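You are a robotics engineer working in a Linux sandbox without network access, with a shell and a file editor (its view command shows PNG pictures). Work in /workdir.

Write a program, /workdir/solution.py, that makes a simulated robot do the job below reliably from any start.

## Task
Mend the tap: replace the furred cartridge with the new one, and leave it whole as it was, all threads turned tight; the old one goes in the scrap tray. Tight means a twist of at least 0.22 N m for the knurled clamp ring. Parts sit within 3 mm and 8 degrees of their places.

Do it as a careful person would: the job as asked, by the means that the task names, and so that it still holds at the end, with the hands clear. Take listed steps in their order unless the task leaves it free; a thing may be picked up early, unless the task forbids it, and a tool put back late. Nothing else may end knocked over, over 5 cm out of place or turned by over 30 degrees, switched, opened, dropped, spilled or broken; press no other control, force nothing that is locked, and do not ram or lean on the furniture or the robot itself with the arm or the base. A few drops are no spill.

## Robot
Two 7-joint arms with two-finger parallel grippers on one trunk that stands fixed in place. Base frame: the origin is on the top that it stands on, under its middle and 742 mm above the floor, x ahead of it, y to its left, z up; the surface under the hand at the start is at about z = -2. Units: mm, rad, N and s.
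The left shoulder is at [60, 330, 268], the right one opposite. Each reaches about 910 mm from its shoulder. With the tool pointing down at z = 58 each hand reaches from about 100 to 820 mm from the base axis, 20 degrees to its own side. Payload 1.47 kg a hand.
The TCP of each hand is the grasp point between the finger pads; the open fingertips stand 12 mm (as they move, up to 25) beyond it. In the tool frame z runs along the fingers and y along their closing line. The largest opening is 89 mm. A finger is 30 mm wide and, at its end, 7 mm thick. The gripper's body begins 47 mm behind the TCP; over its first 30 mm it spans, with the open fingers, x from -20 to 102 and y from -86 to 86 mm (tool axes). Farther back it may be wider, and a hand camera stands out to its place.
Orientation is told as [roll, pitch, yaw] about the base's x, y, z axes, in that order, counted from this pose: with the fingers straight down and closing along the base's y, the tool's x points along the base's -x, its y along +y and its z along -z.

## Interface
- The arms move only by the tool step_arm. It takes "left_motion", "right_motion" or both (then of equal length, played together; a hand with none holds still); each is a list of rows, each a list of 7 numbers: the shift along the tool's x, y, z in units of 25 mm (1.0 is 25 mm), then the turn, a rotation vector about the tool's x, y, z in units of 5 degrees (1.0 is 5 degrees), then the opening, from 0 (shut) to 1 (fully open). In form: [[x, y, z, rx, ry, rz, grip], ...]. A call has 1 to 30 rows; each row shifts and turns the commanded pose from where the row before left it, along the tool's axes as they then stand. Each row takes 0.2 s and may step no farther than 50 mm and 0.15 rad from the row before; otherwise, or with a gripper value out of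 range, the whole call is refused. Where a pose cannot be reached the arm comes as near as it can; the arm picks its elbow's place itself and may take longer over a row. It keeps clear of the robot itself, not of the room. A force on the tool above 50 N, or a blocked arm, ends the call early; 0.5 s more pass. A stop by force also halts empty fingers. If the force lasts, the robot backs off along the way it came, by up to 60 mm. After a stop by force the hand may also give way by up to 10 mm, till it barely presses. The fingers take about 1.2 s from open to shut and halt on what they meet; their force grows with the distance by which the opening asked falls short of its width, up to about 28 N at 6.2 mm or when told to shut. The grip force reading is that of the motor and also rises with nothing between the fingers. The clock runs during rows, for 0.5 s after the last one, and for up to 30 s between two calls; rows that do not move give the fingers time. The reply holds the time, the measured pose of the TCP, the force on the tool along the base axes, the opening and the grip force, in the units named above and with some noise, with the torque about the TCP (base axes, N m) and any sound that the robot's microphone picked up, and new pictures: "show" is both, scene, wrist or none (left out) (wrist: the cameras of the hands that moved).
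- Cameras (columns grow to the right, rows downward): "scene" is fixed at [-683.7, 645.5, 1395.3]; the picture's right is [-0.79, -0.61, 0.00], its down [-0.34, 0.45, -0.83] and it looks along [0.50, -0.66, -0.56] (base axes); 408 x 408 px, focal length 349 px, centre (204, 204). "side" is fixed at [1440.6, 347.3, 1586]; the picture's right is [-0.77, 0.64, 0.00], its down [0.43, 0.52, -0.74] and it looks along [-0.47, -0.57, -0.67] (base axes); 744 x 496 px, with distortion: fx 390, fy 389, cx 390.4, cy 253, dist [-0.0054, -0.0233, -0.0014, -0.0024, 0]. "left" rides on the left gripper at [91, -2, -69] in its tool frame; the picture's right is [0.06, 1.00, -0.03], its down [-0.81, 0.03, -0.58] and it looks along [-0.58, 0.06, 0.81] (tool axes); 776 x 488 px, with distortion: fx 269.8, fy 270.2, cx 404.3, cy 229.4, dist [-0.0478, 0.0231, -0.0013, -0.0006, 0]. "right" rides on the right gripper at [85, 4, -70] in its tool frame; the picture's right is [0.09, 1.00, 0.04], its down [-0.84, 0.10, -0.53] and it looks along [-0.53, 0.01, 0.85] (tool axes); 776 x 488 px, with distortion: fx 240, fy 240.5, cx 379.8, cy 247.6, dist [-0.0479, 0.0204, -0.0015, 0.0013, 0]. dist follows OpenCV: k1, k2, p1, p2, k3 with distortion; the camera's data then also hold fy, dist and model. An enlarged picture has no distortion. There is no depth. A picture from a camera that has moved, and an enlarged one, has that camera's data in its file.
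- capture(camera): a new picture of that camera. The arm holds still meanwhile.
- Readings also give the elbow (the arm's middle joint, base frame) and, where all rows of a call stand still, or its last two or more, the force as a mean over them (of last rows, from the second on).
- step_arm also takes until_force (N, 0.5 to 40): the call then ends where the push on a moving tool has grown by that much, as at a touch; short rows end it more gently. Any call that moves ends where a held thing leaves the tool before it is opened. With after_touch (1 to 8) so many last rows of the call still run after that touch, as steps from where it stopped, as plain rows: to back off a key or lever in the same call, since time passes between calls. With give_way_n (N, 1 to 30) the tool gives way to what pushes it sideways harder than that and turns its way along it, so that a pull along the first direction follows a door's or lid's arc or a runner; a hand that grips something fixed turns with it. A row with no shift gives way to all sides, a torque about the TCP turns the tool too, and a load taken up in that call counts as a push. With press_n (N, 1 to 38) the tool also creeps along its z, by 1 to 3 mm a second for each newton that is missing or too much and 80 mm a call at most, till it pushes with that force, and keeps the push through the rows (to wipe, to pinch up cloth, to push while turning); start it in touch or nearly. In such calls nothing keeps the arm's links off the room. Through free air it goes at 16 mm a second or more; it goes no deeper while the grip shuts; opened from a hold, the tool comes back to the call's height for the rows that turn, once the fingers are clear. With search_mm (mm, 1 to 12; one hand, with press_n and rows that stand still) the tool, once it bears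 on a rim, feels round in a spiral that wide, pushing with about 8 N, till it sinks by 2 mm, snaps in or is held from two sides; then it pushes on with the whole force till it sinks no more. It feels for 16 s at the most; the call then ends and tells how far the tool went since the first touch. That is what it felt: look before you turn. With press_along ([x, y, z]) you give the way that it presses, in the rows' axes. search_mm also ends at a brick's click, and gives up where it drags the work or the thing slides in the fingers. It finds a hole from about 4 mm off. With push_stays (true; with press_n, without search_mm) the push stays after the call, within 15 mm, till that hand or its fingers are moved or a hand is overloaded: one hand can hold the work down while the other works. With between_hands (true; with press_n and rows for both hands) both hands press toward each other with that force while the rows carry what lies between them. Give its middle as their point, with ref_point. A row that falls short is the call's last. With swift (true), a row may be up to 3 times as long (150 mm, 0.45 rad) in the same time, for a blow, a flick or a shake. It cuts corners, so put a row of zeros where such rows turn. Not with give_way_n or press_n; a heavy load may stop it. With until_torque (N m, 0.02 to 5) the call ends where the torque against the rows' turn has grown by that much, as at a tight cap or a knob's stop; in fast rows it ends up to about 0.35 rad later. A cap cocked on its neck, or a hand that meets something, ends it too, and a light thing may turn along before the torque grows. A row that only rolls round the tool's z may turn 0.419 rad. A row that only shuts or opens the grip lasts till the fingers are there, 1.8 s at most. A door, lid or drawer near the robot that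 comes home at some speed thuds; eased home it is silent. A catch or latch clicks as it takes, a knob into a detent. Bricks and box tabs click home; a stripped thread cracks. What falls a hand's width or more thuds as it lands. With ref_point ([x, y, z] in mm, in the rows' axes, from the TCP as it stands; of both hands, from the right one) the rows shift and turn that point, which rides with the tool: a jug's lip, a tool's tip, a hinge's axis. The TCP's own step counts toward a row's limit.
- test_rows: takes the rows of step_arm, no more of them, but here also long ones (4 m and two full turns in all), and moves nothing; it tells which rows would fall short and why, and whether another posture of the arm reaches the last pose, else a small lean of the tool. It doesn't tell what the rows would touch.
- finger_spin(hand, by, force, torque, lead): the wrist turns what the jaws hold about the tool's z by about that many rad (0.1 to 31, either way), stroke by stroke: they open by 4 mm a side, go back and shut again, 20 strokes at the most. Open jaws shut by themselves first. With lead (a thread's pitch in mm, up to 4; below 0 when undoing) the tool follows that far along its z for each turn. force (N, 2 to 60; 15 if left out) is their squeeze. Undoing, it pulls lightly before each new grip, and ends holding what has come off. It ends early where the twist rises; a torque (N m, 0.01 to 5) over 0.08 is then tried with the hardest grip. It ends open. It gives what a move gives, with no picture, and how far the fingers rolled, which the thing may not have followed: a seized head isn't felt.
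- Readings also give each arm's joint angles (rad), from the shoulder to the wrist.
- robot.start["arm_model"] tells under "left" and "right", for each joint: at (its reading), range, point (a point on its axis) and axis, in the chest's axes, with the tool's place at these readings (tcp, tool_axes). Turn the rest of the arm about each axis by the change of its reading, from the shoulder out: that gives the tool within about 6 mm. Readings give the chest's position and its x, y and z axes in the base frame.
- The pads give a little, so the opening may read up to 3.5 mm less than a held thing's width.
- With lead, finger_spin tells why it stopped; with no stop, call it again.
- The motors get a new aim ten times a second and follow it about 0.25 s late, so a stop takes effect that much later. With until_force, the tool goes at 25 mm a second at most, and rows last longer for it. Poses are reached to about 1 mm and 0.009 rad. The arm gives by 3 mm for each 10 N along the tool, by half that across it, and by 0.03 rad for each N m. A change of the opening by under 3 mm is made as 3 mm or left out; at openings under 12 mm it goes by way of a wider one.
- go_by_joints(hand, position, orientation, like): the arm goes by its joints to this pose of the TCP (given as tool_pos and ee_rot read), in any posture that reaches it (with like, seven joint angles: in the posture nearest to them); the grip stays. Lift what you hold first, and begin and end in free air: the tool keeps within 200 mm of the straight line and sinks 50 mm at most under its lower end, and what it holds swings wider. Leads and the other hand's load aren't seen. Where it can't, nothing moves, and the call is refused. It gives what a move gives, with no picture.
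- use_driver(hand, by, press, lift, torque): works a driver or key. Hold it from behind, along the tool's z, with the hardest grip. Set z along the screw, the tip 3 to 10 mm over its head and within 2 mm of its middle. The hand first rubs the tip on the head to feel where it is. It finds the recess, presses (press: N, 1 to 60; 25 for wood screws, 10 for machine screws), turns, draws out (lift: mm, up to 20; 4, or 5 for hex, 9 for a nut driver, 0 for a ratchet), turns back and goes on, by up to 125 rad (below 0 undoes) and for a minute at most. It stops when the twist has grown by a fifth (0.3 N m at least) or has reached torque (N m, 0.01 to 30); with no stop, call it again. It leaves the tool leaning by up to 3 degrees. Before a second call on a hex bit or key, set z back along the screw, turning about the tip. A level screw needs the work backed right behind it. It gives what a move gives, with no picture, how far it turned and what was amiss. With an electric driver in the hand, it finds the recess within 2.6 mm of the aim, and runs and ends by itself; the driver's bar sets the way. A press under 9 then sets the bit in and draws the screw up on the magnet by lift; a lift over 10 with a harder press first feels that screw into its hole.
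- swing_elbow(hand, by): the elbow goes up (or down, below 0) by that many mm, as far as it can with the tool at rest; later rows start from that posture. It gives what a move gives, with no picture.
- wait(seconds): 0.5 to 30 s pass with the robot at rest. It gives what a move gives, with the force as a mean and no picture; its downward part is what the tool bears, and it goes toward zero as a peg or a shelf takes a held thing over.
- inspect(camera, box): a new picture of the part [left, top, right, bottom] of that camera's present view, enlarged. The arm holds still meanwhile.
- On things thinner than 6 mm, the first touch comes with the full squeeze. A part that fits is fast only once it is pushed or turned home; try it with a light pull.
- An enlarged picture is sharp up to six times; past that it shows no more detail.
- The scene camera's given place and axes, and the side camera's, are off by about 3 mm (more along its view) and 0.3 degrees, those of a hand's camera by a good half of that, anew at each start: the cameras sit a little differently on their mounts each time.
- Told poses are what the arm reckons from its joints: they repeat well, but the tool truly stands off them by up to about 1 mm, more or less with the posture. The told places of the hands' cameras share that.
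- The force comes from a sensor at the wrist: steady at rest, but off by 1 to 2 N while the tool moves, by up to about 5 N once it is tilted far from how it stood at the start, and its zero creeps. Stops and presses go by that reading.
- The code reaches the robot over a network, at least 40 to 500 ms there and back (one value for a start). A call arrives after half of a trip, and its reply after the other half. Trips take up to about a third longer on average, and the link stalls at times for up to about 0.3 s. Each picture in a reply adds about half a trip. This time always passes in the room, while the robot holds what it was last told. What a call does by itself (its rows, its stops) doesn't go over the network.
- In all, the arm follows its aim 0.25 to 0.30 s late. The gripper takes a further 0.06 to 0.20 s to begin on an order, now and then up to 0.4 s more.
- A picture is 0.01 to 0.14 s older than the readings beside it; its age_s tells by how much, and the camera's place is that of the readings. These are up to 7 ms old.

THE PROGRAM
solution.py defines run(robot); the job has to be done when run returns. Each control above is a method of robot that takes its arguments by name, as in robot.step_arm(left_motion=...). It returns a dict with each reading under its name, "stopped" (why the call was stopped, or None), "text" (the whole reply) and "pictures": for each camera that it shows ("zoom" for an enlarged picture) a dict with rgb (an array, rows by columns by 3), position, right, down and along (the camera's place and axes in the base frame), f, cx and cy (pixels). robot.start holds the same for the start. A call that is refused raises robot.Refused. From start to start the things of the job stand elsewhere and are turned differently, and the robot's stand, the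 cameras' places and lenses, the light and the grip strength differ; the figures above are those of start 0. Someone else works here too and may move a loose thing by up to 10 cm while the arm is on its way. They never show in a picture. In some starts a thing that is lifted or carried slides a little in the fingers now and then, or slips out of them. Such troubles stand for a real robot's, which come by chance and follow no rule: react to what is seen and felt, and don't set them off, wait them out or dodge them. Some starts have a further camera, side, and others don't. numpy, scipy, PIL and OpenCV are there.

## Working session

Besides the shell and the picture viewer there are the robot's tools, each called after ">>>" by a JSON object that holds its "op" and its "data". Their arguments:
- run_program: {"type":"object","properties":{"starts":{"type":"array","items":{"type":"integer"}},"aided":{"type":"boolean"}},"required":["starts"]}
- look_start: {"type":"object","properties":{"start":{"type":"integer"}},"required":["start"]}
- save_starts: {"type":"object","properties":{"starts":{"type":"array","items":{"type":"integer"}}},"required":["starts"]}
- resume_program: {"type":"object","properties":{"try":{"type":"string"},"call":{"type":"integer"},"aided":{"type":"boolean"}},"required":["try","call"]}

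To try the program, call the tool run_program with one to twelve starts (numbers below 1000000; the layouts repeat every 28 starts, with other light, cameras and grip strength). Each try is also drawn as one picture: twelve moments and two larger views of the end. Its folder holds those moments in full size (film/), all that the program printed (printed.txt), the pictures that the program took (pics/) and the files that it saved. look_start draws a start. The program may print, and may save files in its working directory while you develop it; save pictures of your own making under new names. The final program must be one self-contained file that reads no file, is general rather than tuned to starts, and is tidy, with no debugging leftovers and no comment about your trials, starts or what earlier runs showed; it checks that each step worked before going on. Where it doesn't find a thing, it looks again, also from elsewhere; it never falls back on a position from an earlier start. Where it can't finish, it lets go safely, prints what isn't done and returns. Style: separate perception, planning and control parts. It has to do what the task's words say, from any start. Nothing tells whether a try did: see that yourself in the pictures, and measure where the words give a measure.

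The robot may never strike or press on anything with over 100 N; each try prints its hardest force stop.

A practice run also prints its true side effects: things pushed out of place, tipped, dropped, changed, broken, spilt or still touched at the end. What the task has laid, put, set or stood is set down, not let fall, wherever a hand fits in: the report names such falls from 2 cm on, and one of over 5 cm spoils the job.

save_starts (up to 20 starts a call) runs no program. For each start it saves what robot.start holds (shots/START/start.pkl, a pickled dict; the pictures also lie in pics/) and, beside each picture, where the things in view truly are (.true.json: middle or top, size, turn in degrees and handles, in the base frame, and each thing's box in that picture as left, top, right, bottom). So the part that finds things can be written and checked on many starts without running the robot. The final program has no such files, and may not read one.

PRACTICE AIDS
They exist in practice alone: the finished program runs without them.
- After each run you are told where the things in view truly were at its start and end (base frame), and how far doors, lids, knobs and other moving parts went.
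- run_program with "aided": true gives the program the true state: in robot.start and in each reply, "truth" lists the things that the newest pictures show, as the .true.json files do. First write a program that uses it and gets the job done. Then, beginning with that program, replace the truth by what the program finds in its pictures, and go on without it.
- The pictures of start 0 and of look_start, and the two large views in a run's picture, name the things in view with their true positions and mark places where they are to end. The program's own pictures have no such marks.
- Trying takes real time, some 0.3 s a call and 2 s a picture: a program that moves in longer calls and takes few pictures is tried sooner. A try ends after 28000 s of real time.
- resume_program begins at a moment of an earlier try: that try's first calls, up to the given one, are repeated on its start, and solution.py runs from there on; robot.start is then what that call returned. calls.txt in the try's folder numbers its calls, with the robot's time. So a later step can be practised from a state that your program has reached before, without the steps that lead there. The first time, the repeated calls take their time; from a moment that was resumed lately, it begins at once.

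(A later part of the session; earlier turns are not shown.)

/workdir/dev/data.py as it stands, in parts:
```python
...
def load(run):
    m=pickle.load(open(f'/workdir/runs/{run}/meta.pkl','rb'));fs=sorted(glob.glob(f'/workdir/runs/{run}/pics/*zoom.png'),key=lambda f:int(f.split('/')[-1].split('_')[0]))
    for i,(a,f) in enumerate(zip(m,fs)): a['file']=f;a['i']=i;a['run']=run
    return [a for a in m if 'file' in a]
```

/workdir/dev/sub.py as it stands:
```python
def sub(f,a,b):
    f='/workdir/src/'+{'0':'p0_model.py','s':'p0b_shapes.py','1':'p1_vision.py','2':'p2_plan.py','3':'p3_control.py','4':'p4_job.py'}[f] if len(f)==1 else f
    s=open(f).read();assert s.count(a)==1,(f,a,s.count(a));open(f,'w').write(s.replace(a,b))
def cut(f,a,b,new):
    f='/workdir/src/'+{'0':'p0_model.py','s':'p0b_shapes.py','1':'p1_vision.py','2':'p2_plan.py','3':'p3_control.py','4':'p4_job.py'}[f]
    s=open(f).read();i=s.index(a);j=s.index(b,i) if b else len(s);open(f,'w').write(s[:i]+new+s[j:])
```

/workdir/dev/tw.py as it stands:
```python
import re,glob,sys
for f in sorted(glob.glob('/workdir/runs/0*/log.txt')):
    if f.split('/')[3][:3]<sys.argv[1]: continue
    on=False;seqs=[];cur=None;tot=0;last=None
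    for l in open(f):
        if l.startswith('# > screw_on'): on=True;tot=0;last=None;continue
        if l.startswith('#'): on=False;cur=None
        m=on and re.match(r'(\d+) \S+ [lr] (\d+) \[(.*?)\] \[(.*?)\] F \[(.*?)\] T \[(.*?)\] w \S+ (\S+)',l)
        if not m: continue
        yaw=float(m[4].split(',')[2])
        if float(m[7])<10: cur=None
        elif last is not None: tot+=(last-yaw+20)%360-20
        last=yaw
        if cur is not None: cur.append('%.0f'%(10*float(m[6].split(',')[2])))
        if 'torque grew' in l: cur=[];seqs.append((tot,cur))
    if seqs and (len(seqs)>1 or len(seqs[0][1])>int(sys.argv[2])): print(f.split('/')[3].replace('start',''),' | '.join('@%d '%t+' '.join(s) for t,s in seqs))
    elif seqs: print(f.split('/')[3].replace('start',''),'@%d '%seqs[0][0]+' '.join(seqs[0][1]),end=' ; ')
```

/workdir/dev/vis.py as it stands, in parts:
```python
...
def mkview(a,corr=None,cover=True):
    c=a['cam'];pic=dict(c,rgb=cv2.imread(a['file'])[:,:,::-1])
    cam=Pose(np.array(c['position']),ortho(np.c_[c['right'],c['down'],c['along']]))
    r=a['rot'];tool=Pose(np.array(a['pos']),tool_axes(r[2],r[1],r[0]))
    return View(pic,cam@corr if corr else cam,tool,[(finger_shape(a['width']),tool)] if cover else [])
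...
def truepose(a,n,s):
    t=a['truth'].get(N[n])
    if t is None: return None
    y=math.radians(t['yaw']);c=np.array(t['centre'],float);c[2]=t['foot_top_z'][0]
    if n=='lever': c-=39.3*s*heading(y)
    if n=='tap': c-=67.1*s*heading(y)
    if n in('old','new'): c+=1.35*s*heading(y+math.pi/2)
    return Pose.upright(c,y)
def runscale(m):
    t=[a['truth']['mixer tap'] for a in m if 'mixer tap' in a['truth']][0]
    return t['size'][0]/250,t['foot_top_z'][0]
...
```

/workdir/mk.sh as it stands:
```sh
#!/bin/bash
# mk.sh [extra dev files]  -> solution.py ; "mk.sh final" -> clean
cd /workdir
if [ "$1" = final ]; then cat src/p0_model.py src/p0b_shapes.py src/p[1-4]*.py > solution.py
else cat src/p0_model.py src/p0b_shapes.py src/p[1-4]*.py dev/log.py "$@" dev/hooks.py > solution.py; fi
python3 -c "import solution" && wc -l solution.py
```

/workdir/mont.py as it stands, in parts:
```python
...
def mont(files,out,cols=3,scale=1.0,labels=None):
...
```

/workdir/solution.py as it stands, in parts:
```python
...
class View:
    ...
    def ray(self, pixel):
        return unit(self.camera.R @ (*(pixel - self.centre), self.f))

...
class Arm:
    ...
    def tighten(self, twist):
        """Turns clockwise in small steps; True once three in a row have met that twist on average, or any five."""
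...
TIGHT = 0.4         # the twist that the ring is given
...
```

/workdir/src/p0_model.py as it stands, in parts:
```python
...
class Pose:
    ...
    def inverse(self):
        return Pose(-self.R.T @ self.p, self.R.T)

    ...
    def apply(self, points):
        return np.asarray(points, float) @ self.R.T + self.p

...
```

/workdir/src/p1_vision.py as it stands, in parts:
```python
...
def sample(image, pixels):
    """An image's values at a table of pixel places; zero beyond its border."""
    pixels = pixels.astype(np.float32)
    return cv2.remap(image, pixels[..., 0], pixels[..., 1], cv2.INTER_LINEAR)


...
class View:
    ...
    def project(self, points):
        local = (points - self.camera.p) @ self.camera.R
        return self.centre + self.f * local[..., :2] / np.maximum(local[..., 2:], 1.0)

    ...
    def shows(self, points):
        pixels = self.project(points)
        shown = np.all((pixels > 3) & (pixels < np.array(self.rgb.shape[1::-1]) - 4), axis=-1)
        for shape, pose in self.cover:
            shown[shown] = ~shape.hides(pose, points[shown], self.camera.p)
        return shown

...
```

View /workdir/m.png

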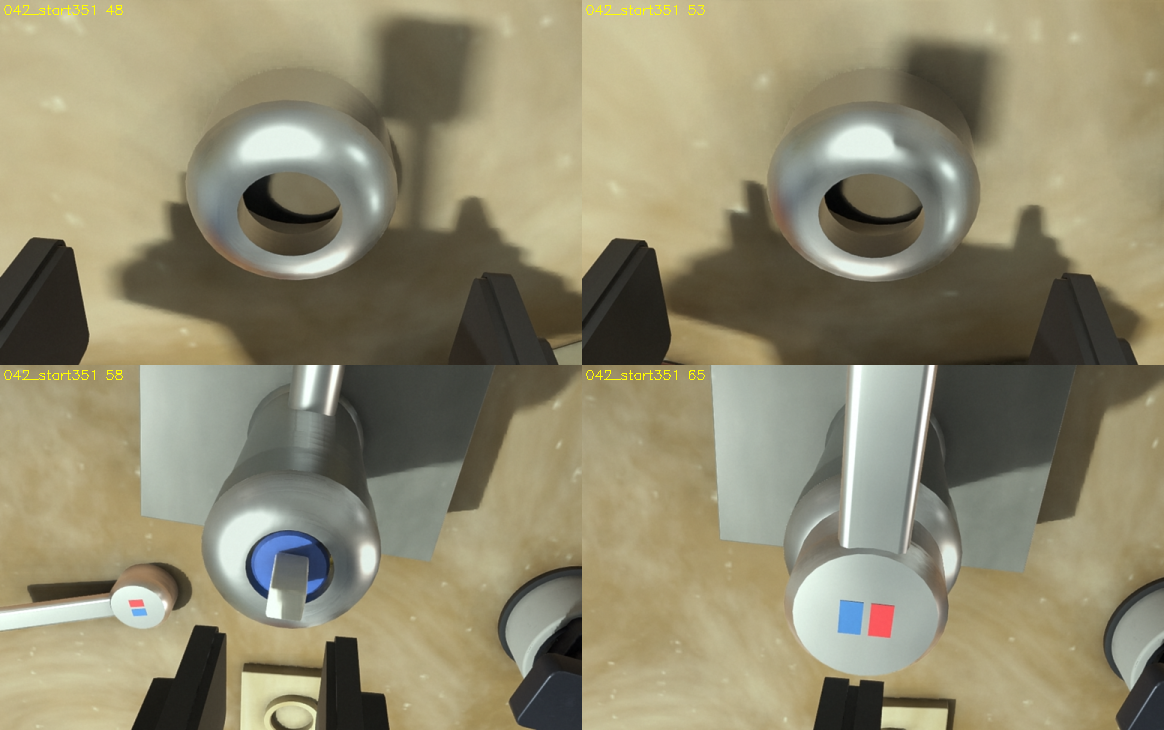

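```bash
cd /workdir && cp -r src src_v5 && ./mk.sh final && awk 'length>120{print FILENAME": "FNR": "length}' solution.py; sed -n 395,402p runs/042_start351/calls.txt | cut -c1-250; python3 - <<'E'
import ast,re,collections
s=open('/workdir/solution.py').read()
t=ast.parse(s)
uses=collections.Counter()
for n in ast.walk(t):
    if isinstance(n,ast.Name) and isinstance(n.ctx,ast.Load): uses[n.id]+=1
    if isinstance(n,ast.Attribute) and isinstance(n.ctx,ast.Load): uses[n.attr]+=1
defs=[]
for n in ast.walk(t):
    if isinstance(n,(ast.FunctionDef,ast.ClassDef)): defs.append(n.name)
    if isinstance(n,ast.Name) and isinstance(n.ctx,ast.Store): defs.append(n.id)
    if isinstance(n,ast.Attribute) and isinstance(n.ctx,ast.Store): defs.append(n.attr)
    if isinstance(n,ast.alias): defs.append(n.asname or n.name)
print('unused',sorted({d for d in defs if not uses[d]}))
for f in ast.walk(t):
    if isinstance(f,ast.FunctionDef):
        ld={n.id for n in ast.walk(f) if isinstance(n,ast.Name) and isinstance(n.ctx,ast.Load)}
        st={n.id for n in ast.walk(f) if isinstance(n,ast.Name) and isinstance(n.ctx,ast.Store)}|{a.arg for a in f.args.args}
        u=st-ld-{'_','self'}
        if u: print(f.name,u)
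print(re.findall(r'.*(?:open\(|truth|pickle|print\(|trial|debug|start \d).*',s))
E
python3 dev/tw.py 042 6; grep -n "#" solution.py | grep -v "# ====" | cut -c1-150
```

```text
1920 solution.py
395 745.5 s step_arm
396 746.8 s step_arm
397 752.1 s step_arm
398 754.2 s step_arm
399 759.3 s step_arm
400 760.6 s step_arm
401 761.9 s step_arm
402 763.2 s step_arm
unused ['_', '__init__', '__matmul__', 'at_level', 'run']
['def footprint(points):', '        shown &= ~footprint(eye + rays * (z - eye[2]) / np.minimum(rays[:, 2:], -10))', '    zone = footprint(PLAN[top])', '                under = footprint(points)', '                print(f"Trying again: {trouble}")', '        print(f"Stopped: {trouble}. Not done: " + "; ".join(name for name, _ in steps) + ".")', '        print("The tap is mended.")']
042_340 @1187 1 1 2 -0 2 1 3 2 3 6 4
042_342 @1104 0 4 4 2 3 5 5
042_343 @1088 2 2 3 4 2 2 2 2 3 4 5 6
042_344 @778 -0 1 -0 1 2 -0 2 3 3 5 4
042_345 @847 4 2 5 5 ; 042_347 @1115 -0 0 -1 -1 2 3 1 2 4 4 5
042_349 @769 4 6 6 ; 042_351 @906 1 3 3 4 3 3 3 3 1 1 1 3 5 4
042_352 @1133 1 5 3 6 ; 042_353 @1033 0 6 6 ; 18:# Geometry and the shapes of the things
207:    seat: float     # its foot over the table when it is fitted
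208:    entry: float    # if it stops higher than this over its seat, it bears on a rim
209:    top: float      # its top over its foot
210:    width: float    # where the jaws take it
211:    grip: float     # the fingertips over its foot
212:    astride: float  # the jaws' opening for a press on its top
213:    keyed: bool     # whether its turn about its axis matters
214:    tint: tuple     # the range of its colour, as log(green / blue)
215:    seen: float     # the share of its contour that has to lie on edges of a picture
216:    pinches: list   # where else the jaws can take it: middle, closing direction and width
217:    solids: list    # its round body comes first
286:# Perception
640:# Planning
643:JAW_ROOM = 22.0         # how much wider than a part the jaws open round it
645:EASY_REACH = 210, 600   # how far from its shoulder a hand points down at any height
646:KEEP_OFF = 245.0        # how near an open hand may come to the other shoulder
647:MEETING = (370.0, 0.0)  # where the hands pass a part on
648:CAMERA = (88, 0, -70)   # roughly where a hand's camera sits, in the tool's axes
649:WRIST_BACK = 247.0      # from the TCP to the wrist, along the tool
650:WRIST_ASIDE = 76.0      # and on from there to the forearm, across it
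653:                       (0, 0, -170, 52)])   # the hand's bulk: middles in the tool's axes, and radii
654:FORBIDDEN = 20.0        # the strain of a pose in which the wrist would meet something
728:    top: np.ndarray     # the cells of the plan that are table
733:    fitted: list        # the parts on the tap, from the bottom up
734:    loose: dict         # the poses of the parts that lie about
735:    astray: set = field(default_factory=set)        # loose parts that fell and have not been seen since
736:    refused: list = field(default_factory=list)     # (hand, pose) that did not work in the present step
779:    tool: Pose      # in the part's axes
1009:# Control
1319:# The job
1322:TIGHT = 0.4         # the twist that the ring is given
1323:THREAD_RISE = 0.4   # mm for each rad
1333:        self.arm = None         # the arm at work; the other one rests
1334:        self.fitter = None      # the hand that works on the tap
1336:        self.held = None        # the part in the hand
1337:        self.hold = None        # its pose in the tool's axes
1384:    # ---- getting about
1422:    # ---- looking
1588:    # ---- taking and setting down
1687:    # ---- taking the tap apart
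1807:    # ---- putting it together
```

```bash
cd /workdir && grep -n "\.ray(\|at_level" src/*.py dev/hooks.py; python3 - <<'E'
import sys; sys.path.insert(0,'dev')
from sub import sub,cut
cut('1','    def ray(self, pixel):','    def pixels_per_mm','')
sub('3','''        """Turns clockwise in small steps; True once three in a row have met that twist on average, or any five."""
''','''        """Turns clockwise in small steps till three in a row have met that twist on average, or any five.

        Gives the greatest twist, or None if it stayed too low.
        """
''')
sub('3','''np.greater(felt, twist).sum() >= 5:
                return True
        return False
''','''np.greater(felt, twist).sum() >= 5:
                return max(felt)
        return None
''')
sub('4','''            if stopped and arm.tighten(TIGHT):
                return
''','''            if stopped and (twist := arm.tighten(TIGHT)):
                print(f"The clamp ring is turned tight with {twist:.2f} N m.")
                return
''')
E
./mk.sh final && awk 'length>120' solution.py; md5sum solution.py
```

```text
src/p1_vision.py:66:    def at_level(self, pixel, z):
src/p1_vision.py:67:        ray = self.ray(pixel)
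1917 solution.py
99d30125dc3887c96d256c1e955ad252  solution.py
```

>>> {"op": "run_program", "data": {"starts": [1008,1009,1010,1011,1012,1013,1014,1015,1016,1017,1018,1019]}}

```text
start 1008: the program ran to its end; ended at 1223 s after 627 calls; force stops 0; side effects: none; picture: runs/043_start1008/film.png
truly, at the start (base frame, mm): mixer tap middle [259.0, -230.0, 80.0], turned -98.0 degrees; new cartridge middle [193.0, 71.0, 43.0], turned 38.0 degrees; tap dome middle [268.0, -163.0, 164.0], turned -98.0 degrees; tap lever middle [263.0, -202.0, 198.0], turned -98.0 degrees; scrap tray top [194.0, 239.0, 2.0], turned -90.0 degrees; tap leaflet middle [626.0, -249.0, 130.0], turned -91.0 degrees
truly, at the end (base frame, mm): mixer tap middle [257.0, -229.0, 80.0], turned -98.0 degrees; new cartridge middle [265.0, -162.0, 163.0], turned -98.0 degrees; tap dome middle [266.0, -163.0, 164.0], turned -98.0 degrees; tap lever middle [261.0, -202.0, 198.0], turned -98.0 degrees; furred cartridge middle [193.0, 239.0, 35.0], turned -79.0 degrees; scrap tray top [194.0, 239.0, 2.0], turned -90.0 degrees
Trying again: the part left the fingers
Trying again: the part left the fingers
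The clamp ring is turned tight with 0.55 N m.
The tap is mended.

start 1009: the program ran to its end; ended at 975 s after 500 calls; force stops 0; side effects: none; picture: runs/043_start1009/film.png
truly, at the start (base frame, mm): mixer tap middle [322.0, -257.0, 86.0], turned -84.0 degrees; new cartridge middle [197.0, 98.0, 45.0], turned -15.0 degrees; tap dome middle [314.0, -184.0, 178.0], turned -84.0 degrees; tap lever middle [319.0, -227.0, 216.0], turned -84.0 degrees; scrap tray top [211.0, 266.0, -1.0], turned -107.0 degrees
truly, at the end (base frame, mm): mixer tap middle [322.0, -257.0, 86.0], turned -84.0 degrees; new cartridge middle [312.0, -184.0, 177.0], turned -84.0 degrees; tap dome middle [314.0, -184.0, 178.0], turned -84.0 degrees; tap lever middle [318.0, -227.0, 216.0], turned -84.0 degrees; furred cartridge middle [210.0, 236.0, 36.0], turned -50.0 degrees; scrap tray top [211.0, 266.0, -1.0], turned -107.0 degrees
The clamp ring is turned tight with 0.56 N m.
The tap is mended.

start 1010: the program ran to its end; ended at 908 s after 499 calls; force stops 0; side effects: none; picture: runs/043_start1010/film.png
truly, at the start (base frame, mm): mixer tap middle [283.0, -88.0, 76.0], turned -59.0 degrees; new cartridge middle [222.0, 300.0, 39.0], turned -24.0 degrees; tap dome middle [248.0, -31.0, 158.0], turned -59.0 degrees; tap lever middle [269.0, -64.0, 192.0], turned -59.0 degrees; scrap tray top [189.0, 508.0, -1.0], turned -64.0 degrees; tap leaflet middle [638.0, -14.0, 128.0], turned -89.0 degrees; cartridge stand middle [223.0, 301.0, 5.0], turned -79.0 degrees
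truly, at the end (base frame, mm): mixer tap middle [283.0, -87.0, 76.0], turned -59.0 degrees; new cartridge middle [248.0, -32.0, 157.0], turned -59.0 degrees; tap dome middle [249.0, -31.0, 158.0], turned -59.0 degrees; tap lever middle [269.0, -64.0, 192.0], turned -59.0 degrees; furred cartridge middle [193.0, 502.0, 32.0], turned 57.0 degrees; scrap tray top [189.0, 508.0, -1.0], turned -64.0 degrees
The clamp ring is turned tight with 0.56 N m.
The tap is mended.

start 1011: the program ran to its end; ended at 1044 s after 563 calls; force stops 0; side effects: none; picture: runs/043_start1011/film.png
truly, at the start (base frame, mm): mixer tap middle [188.0, -104.0, 76.0], turned -96.0 degrees; new cartridge middle [254.0, 241.0, 40.0], turned -55.0 degrees; tap dome middle [195.0, -39.0, 157.0], turned -96.0 degrees; tap lever middle [191.0, -77.0, 190.0], turned -96.0 degrees; scrap tray top [254.0, 400.0, 0.0], turned -90.0 degrees; tap leaflet middle [649.0, -122.0, 129.0], turned -84.0 degrees; cartridge stand middle [255.0, 242.0, 5.0], turned -86.0 degrees
truly, at the end (base frame, mm): mixer tap middle [189.0, -103.0, 76.0], turned -96.0 degrees; new cartridge middle [195.0, -38.0, 156.0], turned -97.0 degrees; tap dome middle [196.0, -38.0, 157.0], turned -95.0 degrees; tap lever middle [193.0, -76.0, 190.0], turned -96.0 degrees; furred cartridge middle [261.0, 409.0, 33.0], turned 2.0 degrees; scrap tray top [254.0, 400.0, 0.0], turned -90.0 degrees
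The clamp ring is turned tight with 0.51 N m.
The tap is mended.

start 1012: the program ran to its end; ended at 1173 s after 602 calls; force stops 0; side effects: none; picture: runs/043_start1012/film.png
truly, at the start (base frame, mm): mixer tap middle [306.0, -216.0, 77.0], turned -126.0 degrees; new cartridge middle [235.0, 149.0, 39.0], turned 152.0 degrees; tap dome middle [346.0, -161.0, 163.0], turned -126.0 degrees; tap lever middle [323.0, -193.0, 198.0], turned -126.0 degrees; scrap tray top [208.0, 328.0, -3.0], turned -93.0 degrees
truly, at the end (base frame, mm): mixer tap middle [306.0, -216.0, 77.0], turned -126.0 degrees; new cartridge middle [345.0, -160.0, 162.0], turned -127.0 degrees; tap dome middle [347.0, -160.0, 163.0], turned 123.0 degrees; tap lever middle [323.0, -193.0, 198.0], turned -127.0 degrees; scrap tray top [208.0, 328.0, -3.0], turned -93.0 degrees
The clamp ring is turned tight with 0.53 N m.
Trying again: the part left the fingers
The tap is mended.

start 1013: the program ran to its end; ended at 976 s after 537 calls; force stops 0; side effects: none; picture: runs/043_start1013/film.png
truly, at the start (base frame, mm): mixer tap middle [268.0, 369.0, 82.0], turned 83.0 degrees; new cartridge middle [250.0, 32.0, 43.0], turned -65.0 degrees; tap dome middle [259.0, 299.0, 170.0], turned 83.0 degrees; tap lever middle [264.0, 339.0, 206.0], turned 83.0 degrees; scrap tray top [198.0, -159.0, 0.0], turned 88.0 degrees
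truly, at the end (base frame, mm): mixer tap middle [268.0, 368.0, 82.0], turned 83.0 degrees; new cartridge middle [260.0, 298.0, 169.0], turned 82.0 degrees; tap dome middle [259.0, 298.0, 170.0], turned -149.0 degrees; tap lever middle [264.0, 339.0, 206.0], turned 83.0 degrees; furred cartridge middle [217.0, -133.0, 35.0], turned 30.0 degrees; scrap tray top [198.0, -159.0, 0.0], turned 88.0 degrees
The clamp ring is turned tight with 0.53 N m.
Trying again: the dome has moved
The tap is mended.

start 1014: the program ran to its end; ended at 985 s after 515 calls; force stops 0; side effects: none; picture: runs/043_start1014/film.png
truly, at the start (base frame, mm): mixer tap middle [249.0, 173.0, 71.0], turned 22.0 degrees; new cartridge middle [167.0, -15.0, 34.0], turned -71.0 degrees; tap dome middle [188.0, 149.0, 153.0], turned 22.0 degrees; tap lever middle [224.0, 163.0, 186.0], turned 22.0 degrees; scrap tray top [182.0, -157.0, -6.0], turned 89.0 degrees
truly, at the end (base frame, mm): mixer tap middle [248.0, 174.0, 71.0], turned 21.0 degrees; new cartridge middle [187.0, 149.0, 152.0], turned 21.0 degrees; tap dome middle [187.0, 150.0, 153.0], turned 21.0 degrees; tap lever middle [223.0, 164.0, 186.0], turned 21.0 degrees; furred cartridge middle [201.0, -125.0, 27.0], turned -121.0 degrees; scrap tray top [182.0, -157.0, -6.0], turned 89.0 degrees
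The clamp ring is turned tight with 0.47 N m.
The tap is mended.

start 1015: the program ran to its end; ended at 717 s after 360 calls; force stops 0; side effects: tp worn was dropped, not set down; picture: runs/043_start1015/film.png
truly, at the start (base frame, mm): mixer tap middle [269.0, -180.0, 85.0], turned -4.0 degrees; new cartridge middle [216.0, 200.0, 45.0], turned 93.0 degrees; tap dome middle [197.0, -175.0, 174.0], turned -4.0 degrees; tap lever middle [239.0, -178.0, 211.0], turned -4.0 degrees; scrap tray top [251.0, 352.0, 1.0], turned -101.0 degrees
truly, at the end (base frame, mm): mixer tap middle [268.0, -181.0, 85.0], turned -4.0 degrees; new cartridge middle [216.0, 200.0, 45.0], turned 93.0 degrees; knurled clamp ring middle [173.0, 37.0, 5.0], turned -80.0 degrees; tap dome middle [299.0, -424.0, 12.0], turned -90.0 degrees; tap lever middle [361.0, 17.0, 15.0], turned 0.0 degrees; furred cartridge middle [288.0, -159.0, 78.0], turned 55.0 degrees; scrap tray top [251.0, 352.0, 1.0], turned -101.0 degrees
Trying again: the part left the fingers
Trying again: the fingers met something over the furred cartridge
Trying again: the fingers met something over the furred cartridge
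Trying again: the hand met something on its way down
Trying again: the furred cartridge has moved
Trying again: the furred cartridge has moved
Trying again: the furred cartridge has moved
Stopped: the furred cartridge has moved. Not done: put the furred cartridge in the scrap tray; fit the new cartridge; fit the clamp ring; fit the dome; fit the lever.

start 1016: the program ran to its end; ended at 858 s after 488 calls; force stops 0; side effects: none; picture: runs/043_start1016/film.png
truly, at the start (base frame, mm): mixer tap middle [318.0, -164.0, 85.0], turned -154.0 degrees; new cartridge middle [256.0, 167.0, 44.0], turned 5.0 degrees; tap dome middle [383.0, -131.0, 176.0], turned -154.0 degrees; tap lever middle [345.0, -150.0, 213.0], turned -154.0 degrees; scrap tray top [228.0, 362.0, -1.0], turned -77.0 degrees; tap leaflet middle [641.0, -183.0, 127.0], turned -87.0 degrees
truly, at the end (base frame, mm): mixer tap middle [318.0, -164.0, 85.0], turned -154.0 degrees; new cartridge middle [383.0, -129.0, 175.0], turned -155.0 degrees; tap dome middle [384.0, -131.0, 176.0], turned -152.0 degrees; tap lever middle [345.0, -150.0, 213.0], turned -154.0 degrees; scrap tray top [228.0, 362.0, -1.0], turned -77.0 degrees
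The clamp ring is turned tight with 0.63 N m.
The tap is mended.

start 1017: the program ran to its end; ended at 1625 s after 709 calls; force stops 0; side effects: none; picture: runs/043_start1017/film.png
truly, at the start (base frame, mm): mixer tap middle [393.0, -197.0, 83.0], turned -87.0 degrees; new cartridge middle [224.0, 92.0, 43.0], turned -7.0 degrees; tap dome middle [389.0, -126.0, 172.0], turned -87.0 degrees; tap lever middle [391.0, -168.0, 208.0], turned -87.0 degrees; scrap tray top [231.0, 290.0, -1.0], turned -84.0 degrees
truly, at the end (base frame, mm): mixer tap middle [393.0, -197.0, 83.0], turned -87.0 degrees; new cartridge middle [388.0, -126.0, 170.0], turned -88.0 degrees; tap dome middle [389.0, -126.0, 172.0], turned -155.0 degrees; tap lever middle [391.0, -167.0, 208.0], turned -88.0 degrees; scrap tray top [231.0, 290.0, -1.0], turned -84.0 degrees
The clamp ring is turned tight with 0.55 N m.
Trying again: the part left the fingers
The tap is mended.

start 1018: the program ran to its end; ended at 1091 s after 578 calls; force stops 0; side effects: none; picture: runs/043_start1018/film.png
truly, at the start (base frame, mm): mixer tap middle [162.0, -156.0, 82.0], turned -2.0 degrees; new cartridge middle [230.0, 128.0, 45.0], turned 148.0 degrees; tap dome middle [95.0, -154.0, 166.0], turned -2.0 degrees; tap lever middle [134.0, -155.0, 201.0], turned -2.0 degrees; scrap tray top [267.0, 274.0, 4.0], turned -90.0 degrees; tap leaflet middle [665.0, -193.0, 132.0], turned -90.0 degrees; cartridge stand middle [229.0, 127.0, 9.0], turned -82.0 degrees
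truly, at the end (base frame, mm): mixer tap middle [162.0, -157.0, 82.0], turned -2.0 degrees; new cartridge middle [94.0, -156.0, 165.0], turned -5.0 degrees; tap dome middle [94.0, -155.0, 166.0], turned -5.0 degrees; tap lever middle [133.0, -158.0, 201.0], turned -5.0 degrees; furred cartridge middle [269.0, 272.0, 37.0], turned 30.0 degrees; scrap tray top [267.0, 274.0, 4.0], turned -90.0 degrees
Trying again: the part left the fingers
Trying again: the part left the fingers
The clamp ring is turned tight with 0.59 N m.
The tap is mended.

start 1019: the program ran to its end; ended at 918 s after 540 calls; force stops 0; side effects: none; picture: runs/043_start1019/film.png
truly, at the start (base frame, mm): mixer tap middle [315.0, -326.0, 81.0], turned -120.0 degrees; new cartridge middle [219.0, 10.0, 41.0], turned -135.0 degrees; tap dome middle [352.0, -264.0, 171.0], turned -120.0 degrees; tap lever middle [330.0, -299.0, 207.0], turned -120.0 degrees; scrap tray top [215.0, 204.0, -3.0], turned -86.0 degrees; cartridge stand middle [219.0, 9.0, 3.0], turned -91.0 degrees
truly, at the end (base frame, mm): mixer tap middle [315.0, -326.0, 81.0], turned -120.0 degrees; new cartridge middle [350.0, -263.0, 169.0], turned -120.0 degrees; tap dome middle [351.0, -264.0, 171.0], turned -119.0 degrees; tap lever middle [330.0, -300.0, 207.0], turned -120.0 degrees; furred cartridge middle [216.0, 194.0, 33.0], turned -85.0 degrees; scrap tray top [215.0, 204.0, -3.0], turned -86.0 degrees
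The clamp ring is turned tight with 0.47 N m.
The tap is mended.
```

```bash
cd /workdir; ls runs/043_start1015 ; ls runs/043_start1015/pics | grep png | tr '\n' ' '; cat mont.py
```

```text
calls.txt
film
film.png
pics
printed.txt
solution.py
000_left.png 000_right.png 000_scene.png 000_side.png 008_zoom.png 010_zoom.png 013_zoom.png 021_zoom.png 024_zoom.png 026_zoom.png 030_zoom.png 034_zoom.png 037_zoom.png 041_zoom.png 044_zoom.png 048_zoom.png 051_zoom.png 071_zoom.png 087_zoom.png 097_zoom.png 100_zoom.png 116_zoom.png 125_zoom.png 129_zoom.png 218_zoom.png 227_zoom.png 230_zoom.png 280_zoom.png 284_zoom.png 287_zoom.png 290_zoom.png 295_zoom.png 297_zoom.png 306_zoom.png 309_zoom.png 316_zoom.png 318_zoom.png 327_zoom.png 330_zoom.png 340_zoom.png 343_zoom.png 356_zoom.png 362_zoom.png 365_zoom.png 371_zoom.png 377_zoom.png 380_zoom.png 385_zoom.png 392_zoom.png 395_zoom.png 400_zoom.png import sys,cv2,numpy as np
def mont(files,out,cols=3,scale=1.0,labels=None):
    ims=[]
    for i,f in enumerate(files):
        im=cv2.imread(f) if isinstance(f,str) else f.copy()
        if scale!=1: im=cv2.resize(im,None,fx=scale,fy=scale,interpolation=cv2.INTER_AREA if scale<1 else cv2.INTER_CUBIC)
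        t=labels[i] if labels else ('/'.join(f.split('/')[-3:]).replace('pics/','') if isinstance(f,str) else str(i))
        cv2.putText(im,t,(3,14),0,0.45,(0,255,255),1)
        ims.append(im)
    h=max(i.shape[0] for i in ims);w=max(i.shape[1] for i in ims)
    rows=(len(ims)+cols-1)//cols
    M=np.zeros((rows*h,cols*w,3),np.uint8)
    for k,i in enumerate(ims): M[k//cols*h:k//cols*h+i.shape[0],k%cols*w:k%cols*w+i.shape[1]]=i
    cv2.imwrite(out,M)
if __name__=='__main__':
    mont(sys.argv[4:],sys.argv[1],int(sys.argv[2]),float(sys.argv[3]))
```

View /workdir/runs/043_start1015/film.png

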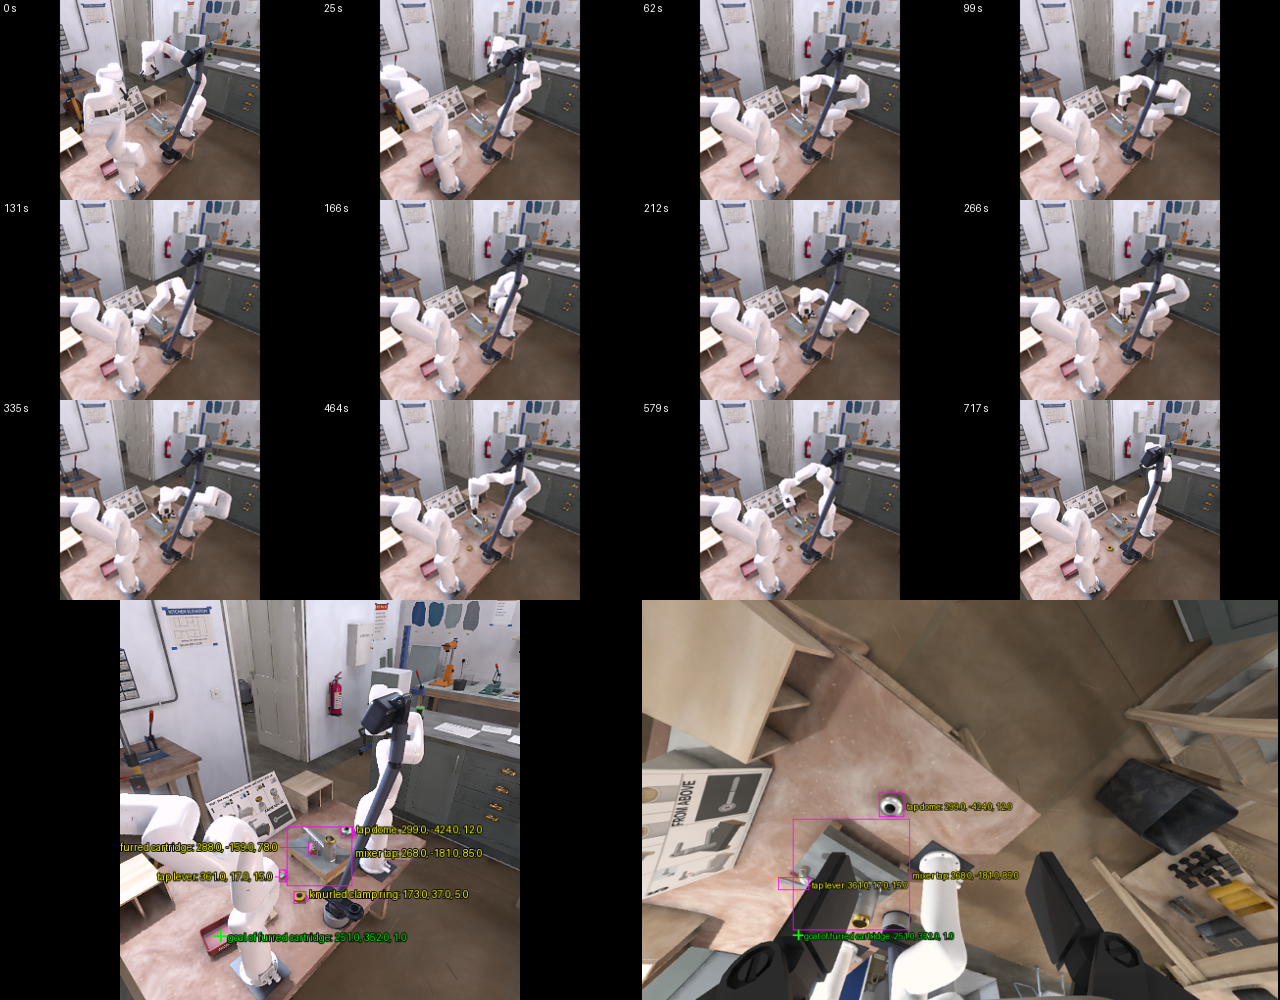

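```bash
cd /workdir && P=runs/043_start1015/pics; python3 mont.py m.png 4 0.42 $(for n in 280 284 287 290 295 297 306 309 316 318 327 330 340 343 356 362 365 371 377 385; do echo $P/${n}_zoom.png; done); sed -n 205,290p runs/043_start1015/calls.txt | awk '{printf "%s:%s:%s ",$1,$2,substr($4,1,4)}'
```

```text
205:398.1:step 206:399.4:step 207:401.5:test 208:409.4:step 209:416.1:step 210:417.6:step 211:418.8:step 212:420.9:step 213:422.1:step 214:423.4:step 215:424.7:step 216:426.0:step 217:427.3:step 218:428.6:step 219:429.9:step 220:431.1:step 221:432.4:step 222:433.7:step 223:435.0:step 224:436.3:step 225:437.5:step 226:438.8:step 227:440.1:step 228:441.4:step 229:448.1:step 230:454.8:step 231:456.3:step 232:457.9:step 233:458.6:test 234:460.8:step 235:462.6:step 236:463.9:step 237:464.2:test 238:465.9:step 239:468.2:step 240:468.3:insp 241:491.5:test 242:493.6:step 243:493.7:insp 244:494.0:test 245:496.2:step 246:496.4:insp 247:499.6:test 248:501.9:step 249:502.0:insp 250:503.5:test 251:510.8:step 252:514.5:step 253:515.6:wait 254:515.8:insp 255:517.0:wait 256:517.2:insp 257:518.6:step 258:520.1:step 259:522.0:step 260:523.3:step 261:523.5:test 262:530.2:step 263:531.9:step 264:532.0:insp 265:533.0:test 266:534.7:step 267:534.8:insp 268:536.3:test 269:543.6:step 270:544.5:step 271:549.6:step 272:550.7:wait 273:550.8:insp 274:552.0:wait 275:552.2:insp 276:553.6:step 277:555.8:step 278:557.5:step 279:558.7:step 280:558.9:test 281:565.6:step 282:566.7:step 283:568.4:step 284:568.5:insp 285:569.5:test 286:571.2:step 287:571.3:insp 288:572.7:test 289:579.5:step 290:582.9:step 
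```

View /workdir/m.png

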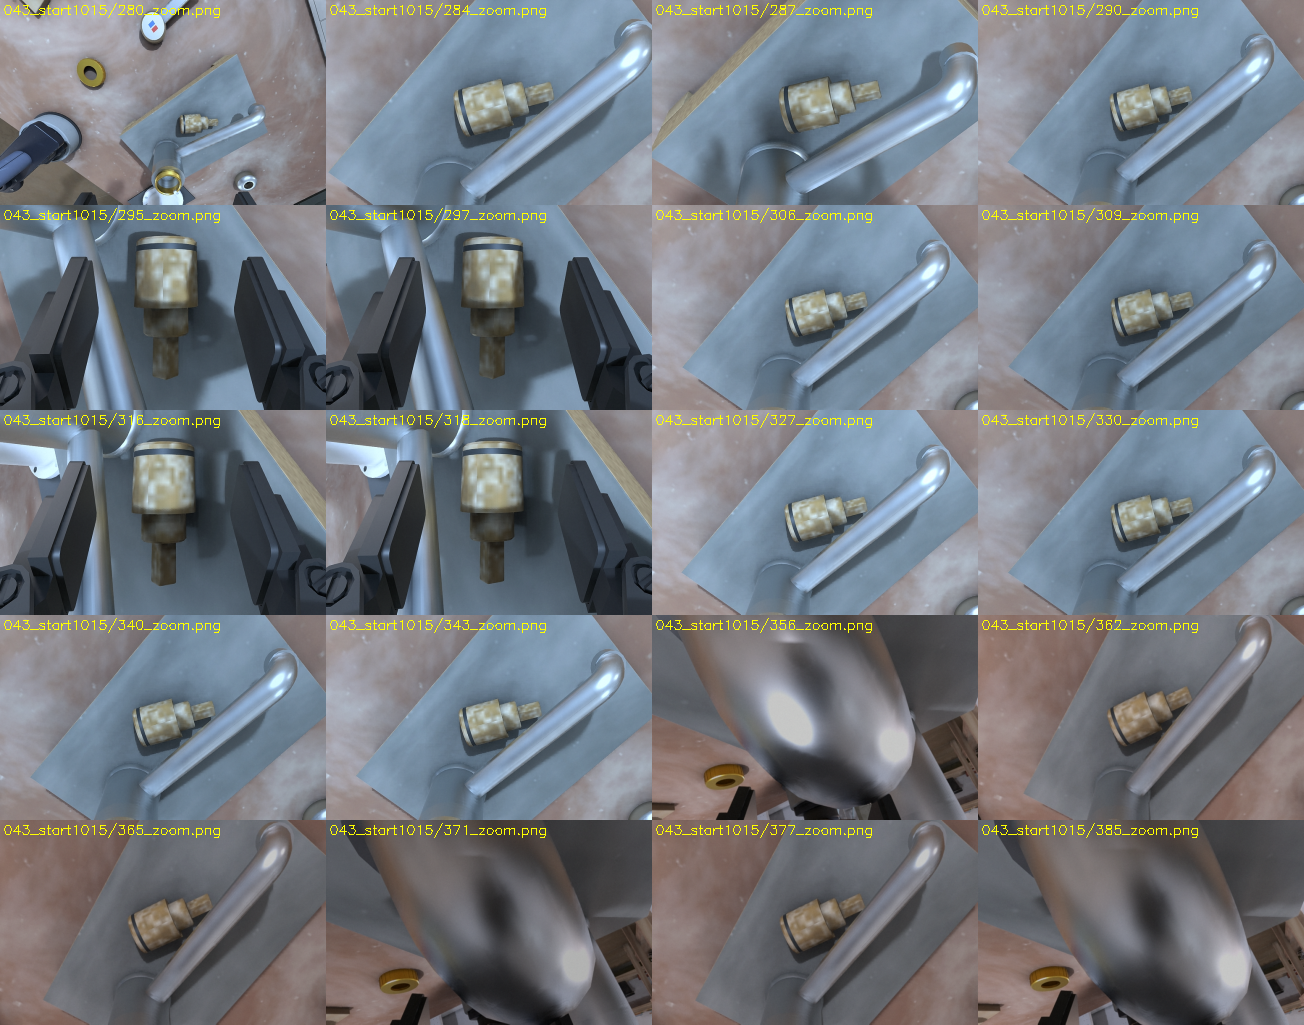

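```bash
cd /workdir && cat dev/drops.py; cat dev/mkres.py; for r in 028 029 030 031 032 033 034 035 038 041 042; do for d in runs/${r}_start*; do [ -f $d/printed.txt ] && { grep -q "def drop\|DROP" $d/solution.py && t=inj || t=real; grep -A1 "left the fingers" $d/printed.txt | grep found | sed "s|^|$t ${d#runs/} |"; }; done; done | awk '{z=$NF; k=(z>130?"tap":(z>50?"plate":"table")); n[$1" "k]++; if(k!="table")print} END{for(i in n)print i,n[i]}'
```

```text
def dev_run(robot,rate=0.35):
    """Development only: lets parts fall on the way, to practise picking them up."""
    rng=np.random.default_rng(int(abs(robot.start['left_tool_pos'][0]*10+robot.start['pictures']['left']['f']*1000))+SEED)
    send=Arm.send;done=set()
    def sloppy(self,rows,**o):
        job=JOB[0]
        if job and job.held and self.held_width and len(rows)>9 and not o and robot.tag.split()[0] in('park','enter','scrap') and job.held not in done and rng.random()<rate:
            done.add(job.held);k=int(rng.integers(0,len(rows)-7));w=self.held_width;self.held_width=None
            try: send(self,rows[:k]+[r[:6]+[0.9] for r in rows[k:k+6]]);print('LET FALL',job.held.name)
            finally: self.held_width=w
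            self.opening=0.0;self.aim=self.pose
            return send(self,self.rest_rows(3))
        return send(self,rows,**o)
    Arm.send=sloppy
    _run(robot)
SEED=1
"""mkres.py RUN STEP -> /tmp/res.py : dev_run with the scene of the run's first hunt"""
import sys,pickle,zlib,base64
out={}
for run in sys.argv[2:]:
    cal=pickle.load(open(f'/workdir/runs/{run}/cal.pkl','rb'));d=pickle.load(open(f'/workdir/runs/{run}/states.pkl','rb'))
    out[run]=(cal,d)
blob=base64.b64encode(zlib.compress(pickle.dumps(list(out.values())))).decode()
open('/tmp/res.py','w').write(f'''
def dev_run(robot):
    import pickle,zlib,base64
    robot.start['pictures']={{h:robot.r.capture(camera=h)['pictures'][h] for h in SHOULDER}}
    cal,d=min(pickle.loads(zlib.decompress(base64.b64decode("{blob}"))),key=lambda c:apart(c[1]['tap'][0],robot.start[c[0]['hand']+'_tool_pos']))
    pickle.dump(cal,open('cal.pkl','wb'))
    PARTS={{p.name:p for p in(OLD,NEW,RING,DOME,LEVER)}}
    job=Job(robot);job.fitter=cal['hand'];job.arm=job.arms[job.fitter];job.arm.correction=Pose(cal['p'],cal['R'])
    job.scene=Scene(cal['top'],Pose(*d['tap']),d['scale'],Pose(*d['tray']),d['stand'],[PARTS[n] for n in d['fitted']],{{PARTS[n]:Pose(*q) for n,q in d['loose'].items()}})
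    job.scene.astray.add(PARTS[d['part']])
    for name,step in job.steps()[{sys.argv[1]}]:
        job.attempt(step);print('done',name)
''')
real 028_start280 [174] found lever tilt 88 z 80
real 031_start287 [79] found lever tilt 1 z 63
real 041_start329 [183] found clamp ring tilt 1 z 61
real table 24
real plate 3
```

```bash
cd /workdir && cat dev/vis.py dev/data.py | head -70; cat runs/043_start1015/pics/287_zoom.json; python3 - <<'E'
import pickle
m=pickle.load(open('/workdir/runs/042_start343/meta.pkl','rb'))
for i in (0,1,2,3,4,5): print(i,m[i]['truth'].get('mixer tap'))
print(pickle.load(open('/workdir/runs/042_start343/cal.pkl','rb'))['s'])
E
```

```text
import sys,pickle,glob,cv2,numpy as np,math,json
sys.path[:0]=['/workdir','/workdir/dev']
from data import load
from mont import mont
for f in sorted(glob.glob('/workdir/src/p[012]*.py')): exec(compile(open(f).read(),f,'exec'))
def ortho(R):
    u,_,v=np.linalg.svd(R);return u@v
def mkview(a,corr=None,cover=True):
    c=a['cam'];pic=dict(c,rgb=cv2.imread(a['file'])[:,:,::-1])
    cam=Pose(np.array(c['position']),ortho(np.c_[c['right'],c['down'],c['along']]))
    r=a['rot'];tool=Pose(np.array(a['pos']),tool_axes(r[2],r[1],r[0]))
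    return View(pic,cam@corr if corr else cam,tool,[(finger_shape(a['width']),tool)] if cover else [])
def draw(view,items,k=1,box=None):
    im=cv2.resize(view.rgb[:,:,::-1].copy(),None,fx=k,fy=k,interpolation=cv2.INTER_CUBIC)
    for (shape,pose),col in zip(items,[(0,255,0),(255,0,255),(0,0,255),(255,255,0)]*9):
        for p in view.contour(shape,pose)[1]:
            q=np.rint((p+.5)*k-.5).astype(int);im[q[1]:q[1]+2,q[0]:q[0]+2]=col
    return im
N=dict(lever='tap lever',dome='tap dome',ring='knurled clamp ring',old='furred cartridge',new='new cartridge',tap='mixer tap')
def truepose(a,n,s):
    t=a['truth'].get(N[n])
    if t is None: return None
    y=math.radians(t['yaw']);c=np.array(t['centre'],float);c[2]=t['foot_top_z'][0]
    if n=='lever': c-=39.3*s*heading(y)
    if n=='tap': c-=67.1*s*heading(y)
    if n in('old','new'): c+=1.35*s*heading(y+math.pi/2)
    return Pose.upright(c,y)
def runscale(m):
    t=[a['truth']['mixer tap'] for a in m if 'mixer tap' in a['truth']][0]
    return t['size'][0]/250,t['foot_top_z'][0]
PARTS={p.name:p for p in(OLD,NEW,RING,DOME,LEVER)}
def records(run,f='drops.pkl'):
    import os
    if not os.path.exists(f'/workdir/runs/{run}/{f}'): return
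    m=load(run);cal=pickle.load(open(f'/workdir/runs/{run}/cal.pkl','rb'));fh=open(f'/workdir/runs/{run}/{f}','rb')
    while True:
        try: d=pickle.load(fh)
        except EOFError: return
        sc=Scene(cal['top'],Pose(*d['tap']),d['scale'],Pose(*d['tray']),d['stand'],[PARTS[n] for n in d['fitted']],{PARTS[n]:Pose(*q) for n,q in d['loose'].items()})
        part=PARTS[d['part']]
        def view(i,sc=sc,part=part):
            v=mkview(m[i],Pose(cal['p'],cal['R']) if m[i]['hand']==cal['hand'] else None);v.cover+=sc.bodies(part);v.meta=m[i];return v
        yield d,sc,part,view
import pickle,glob,cv2,numpy as np
def load(run):
    m=pickle.load(open(f'/workdir/runs/{run}/meta.pkl','rb'));fs=sorted(glob.glob(f'/workdir/runs/{run}/pics/*zoom.png'),key=lambda f:int(f.split('/')[-1].split('_')[0]))
    for i,(a,f) in enumerate(zip(m,fs)): a['file']=f;a['i']=i;a['run']=run
    return [a for a in m if 'file' in a]
{"position": [437.1, -20.6, 372.3], "right": [0.6608, -0.7494, 0.0435], "down": [-0.6705, -0.5632, 0.4829], "along": [-0.3373, -0.3482, -0.8746], "f": 1140.6, "cx": 453.2, "cy": 124.8, "age_s": 0.1}0 {'name': 'mixer tap', 'centre': [269.0, -180.0, 85.0], 'size': [266.0, 174.0, 176.0], 'yaw': -4.0, 'tilt': 0, 'foot_top_z': [-3.0, 173.0]}
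1 {'name': 'mixer tap', 'centre': [269.0, -180.0, 85.0], 'size': [266.0, 174.0, 176.0], 'yaw': -4.0, 'tilt': 0, 'foot_top_z': [-3.0, 173.0]}
2 {'name': 'mixer tap', 'centre': [269.0, -180.0, 85.0], 'size': [266.0, 174.0, 176.0], 'yaw': -4.0, 'tilt': 0, 'foot_top_z': [-3.0, 173.0]}
3 {'name': 'mixer tap', 'centre': [269.0, -180.0, 85.0], 'size': [266.0, 174.0, 176.0], 'yaw': -4.0, 'tilt': 0, 'foot_top_z': [-3.0, 173.0]}
4 {'name': 'mixer tap', 'centre': [269.0, -180.0, 85.0], 'size': [266.0, 174.0, 176.0], 'yaw': -4.0, 'tilt': 0, 'foot_top_z': [-3.0, 173.0]}
5 {'name': 'mixer tap', 'centre': [269.0, -180.0, 85.0], 'size': [266.0, 174.0, 176.0], 'yaw': -4.0, 'tilt': 0, 'foot_top_z': [-3.0, 173.0]}
1.0658617295198747
```

```bash
cd /workdir && cat > dev/t30.py <<'E'
from vis import *
best=[]
for run in ['042_start343','042_start342','042_start353','041_start330','041_start334','042_start344']:
    m=load(run);s,z=runscale(m)
    for a in m:
        tp=truepose(a,'tap',s)
        if tp is None: continue
        e=tp.inverse().apply(np.array(a['cam']['position']))/s-(100,0,110)
        v=abs(e[1])/np.linalg.norm(e)
        best.append((v,a,tp,s))
best.sort(key=lambda b:-b[0]);ims=[]
for v,a,tp,s in best:
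    view=mkview(a,cover=False)
    if not view.shows(tp.apply(np.array([(0,0,60),(190,0,140),(190,0,60),(0,0,140.)])*s)).all(): continue
    X,Z=np.meshgrid(np.arange(-20,200,0.4),np.arange(160,40,-0.4))
    im=sample(view.rgb,view.project(tp.apply(np.stack([X,0*X,Z],-1)*s)))[:,:,::-1].copy()
    for x in range(0,200,20): cv2.line(im,(int((x+20)/.4),0),(int((x+20)/.4),300),(0,255,0) if x%100==0 else (90,160,90),1)
    for z in range(60,160,20): cv2.line(im,(0,int((160-z)/.4)),(600,int((160-z)/.4)),(0,255,0) if z==100 else (90,160,90),1)
    ims.append(im);print(round(v,2),a['run'],a['i'])
    if len(ims)==6: break
mont(ims,'/workdir/m.png',2)
E
cd dev && python3 t30.py
```

```text
0.69 042_start342 4
0.62 041_start330 1
0.5 042_start342 5
0.48 042_start344 3
0.48 042_start343 2
0.46 041_start330 2
```

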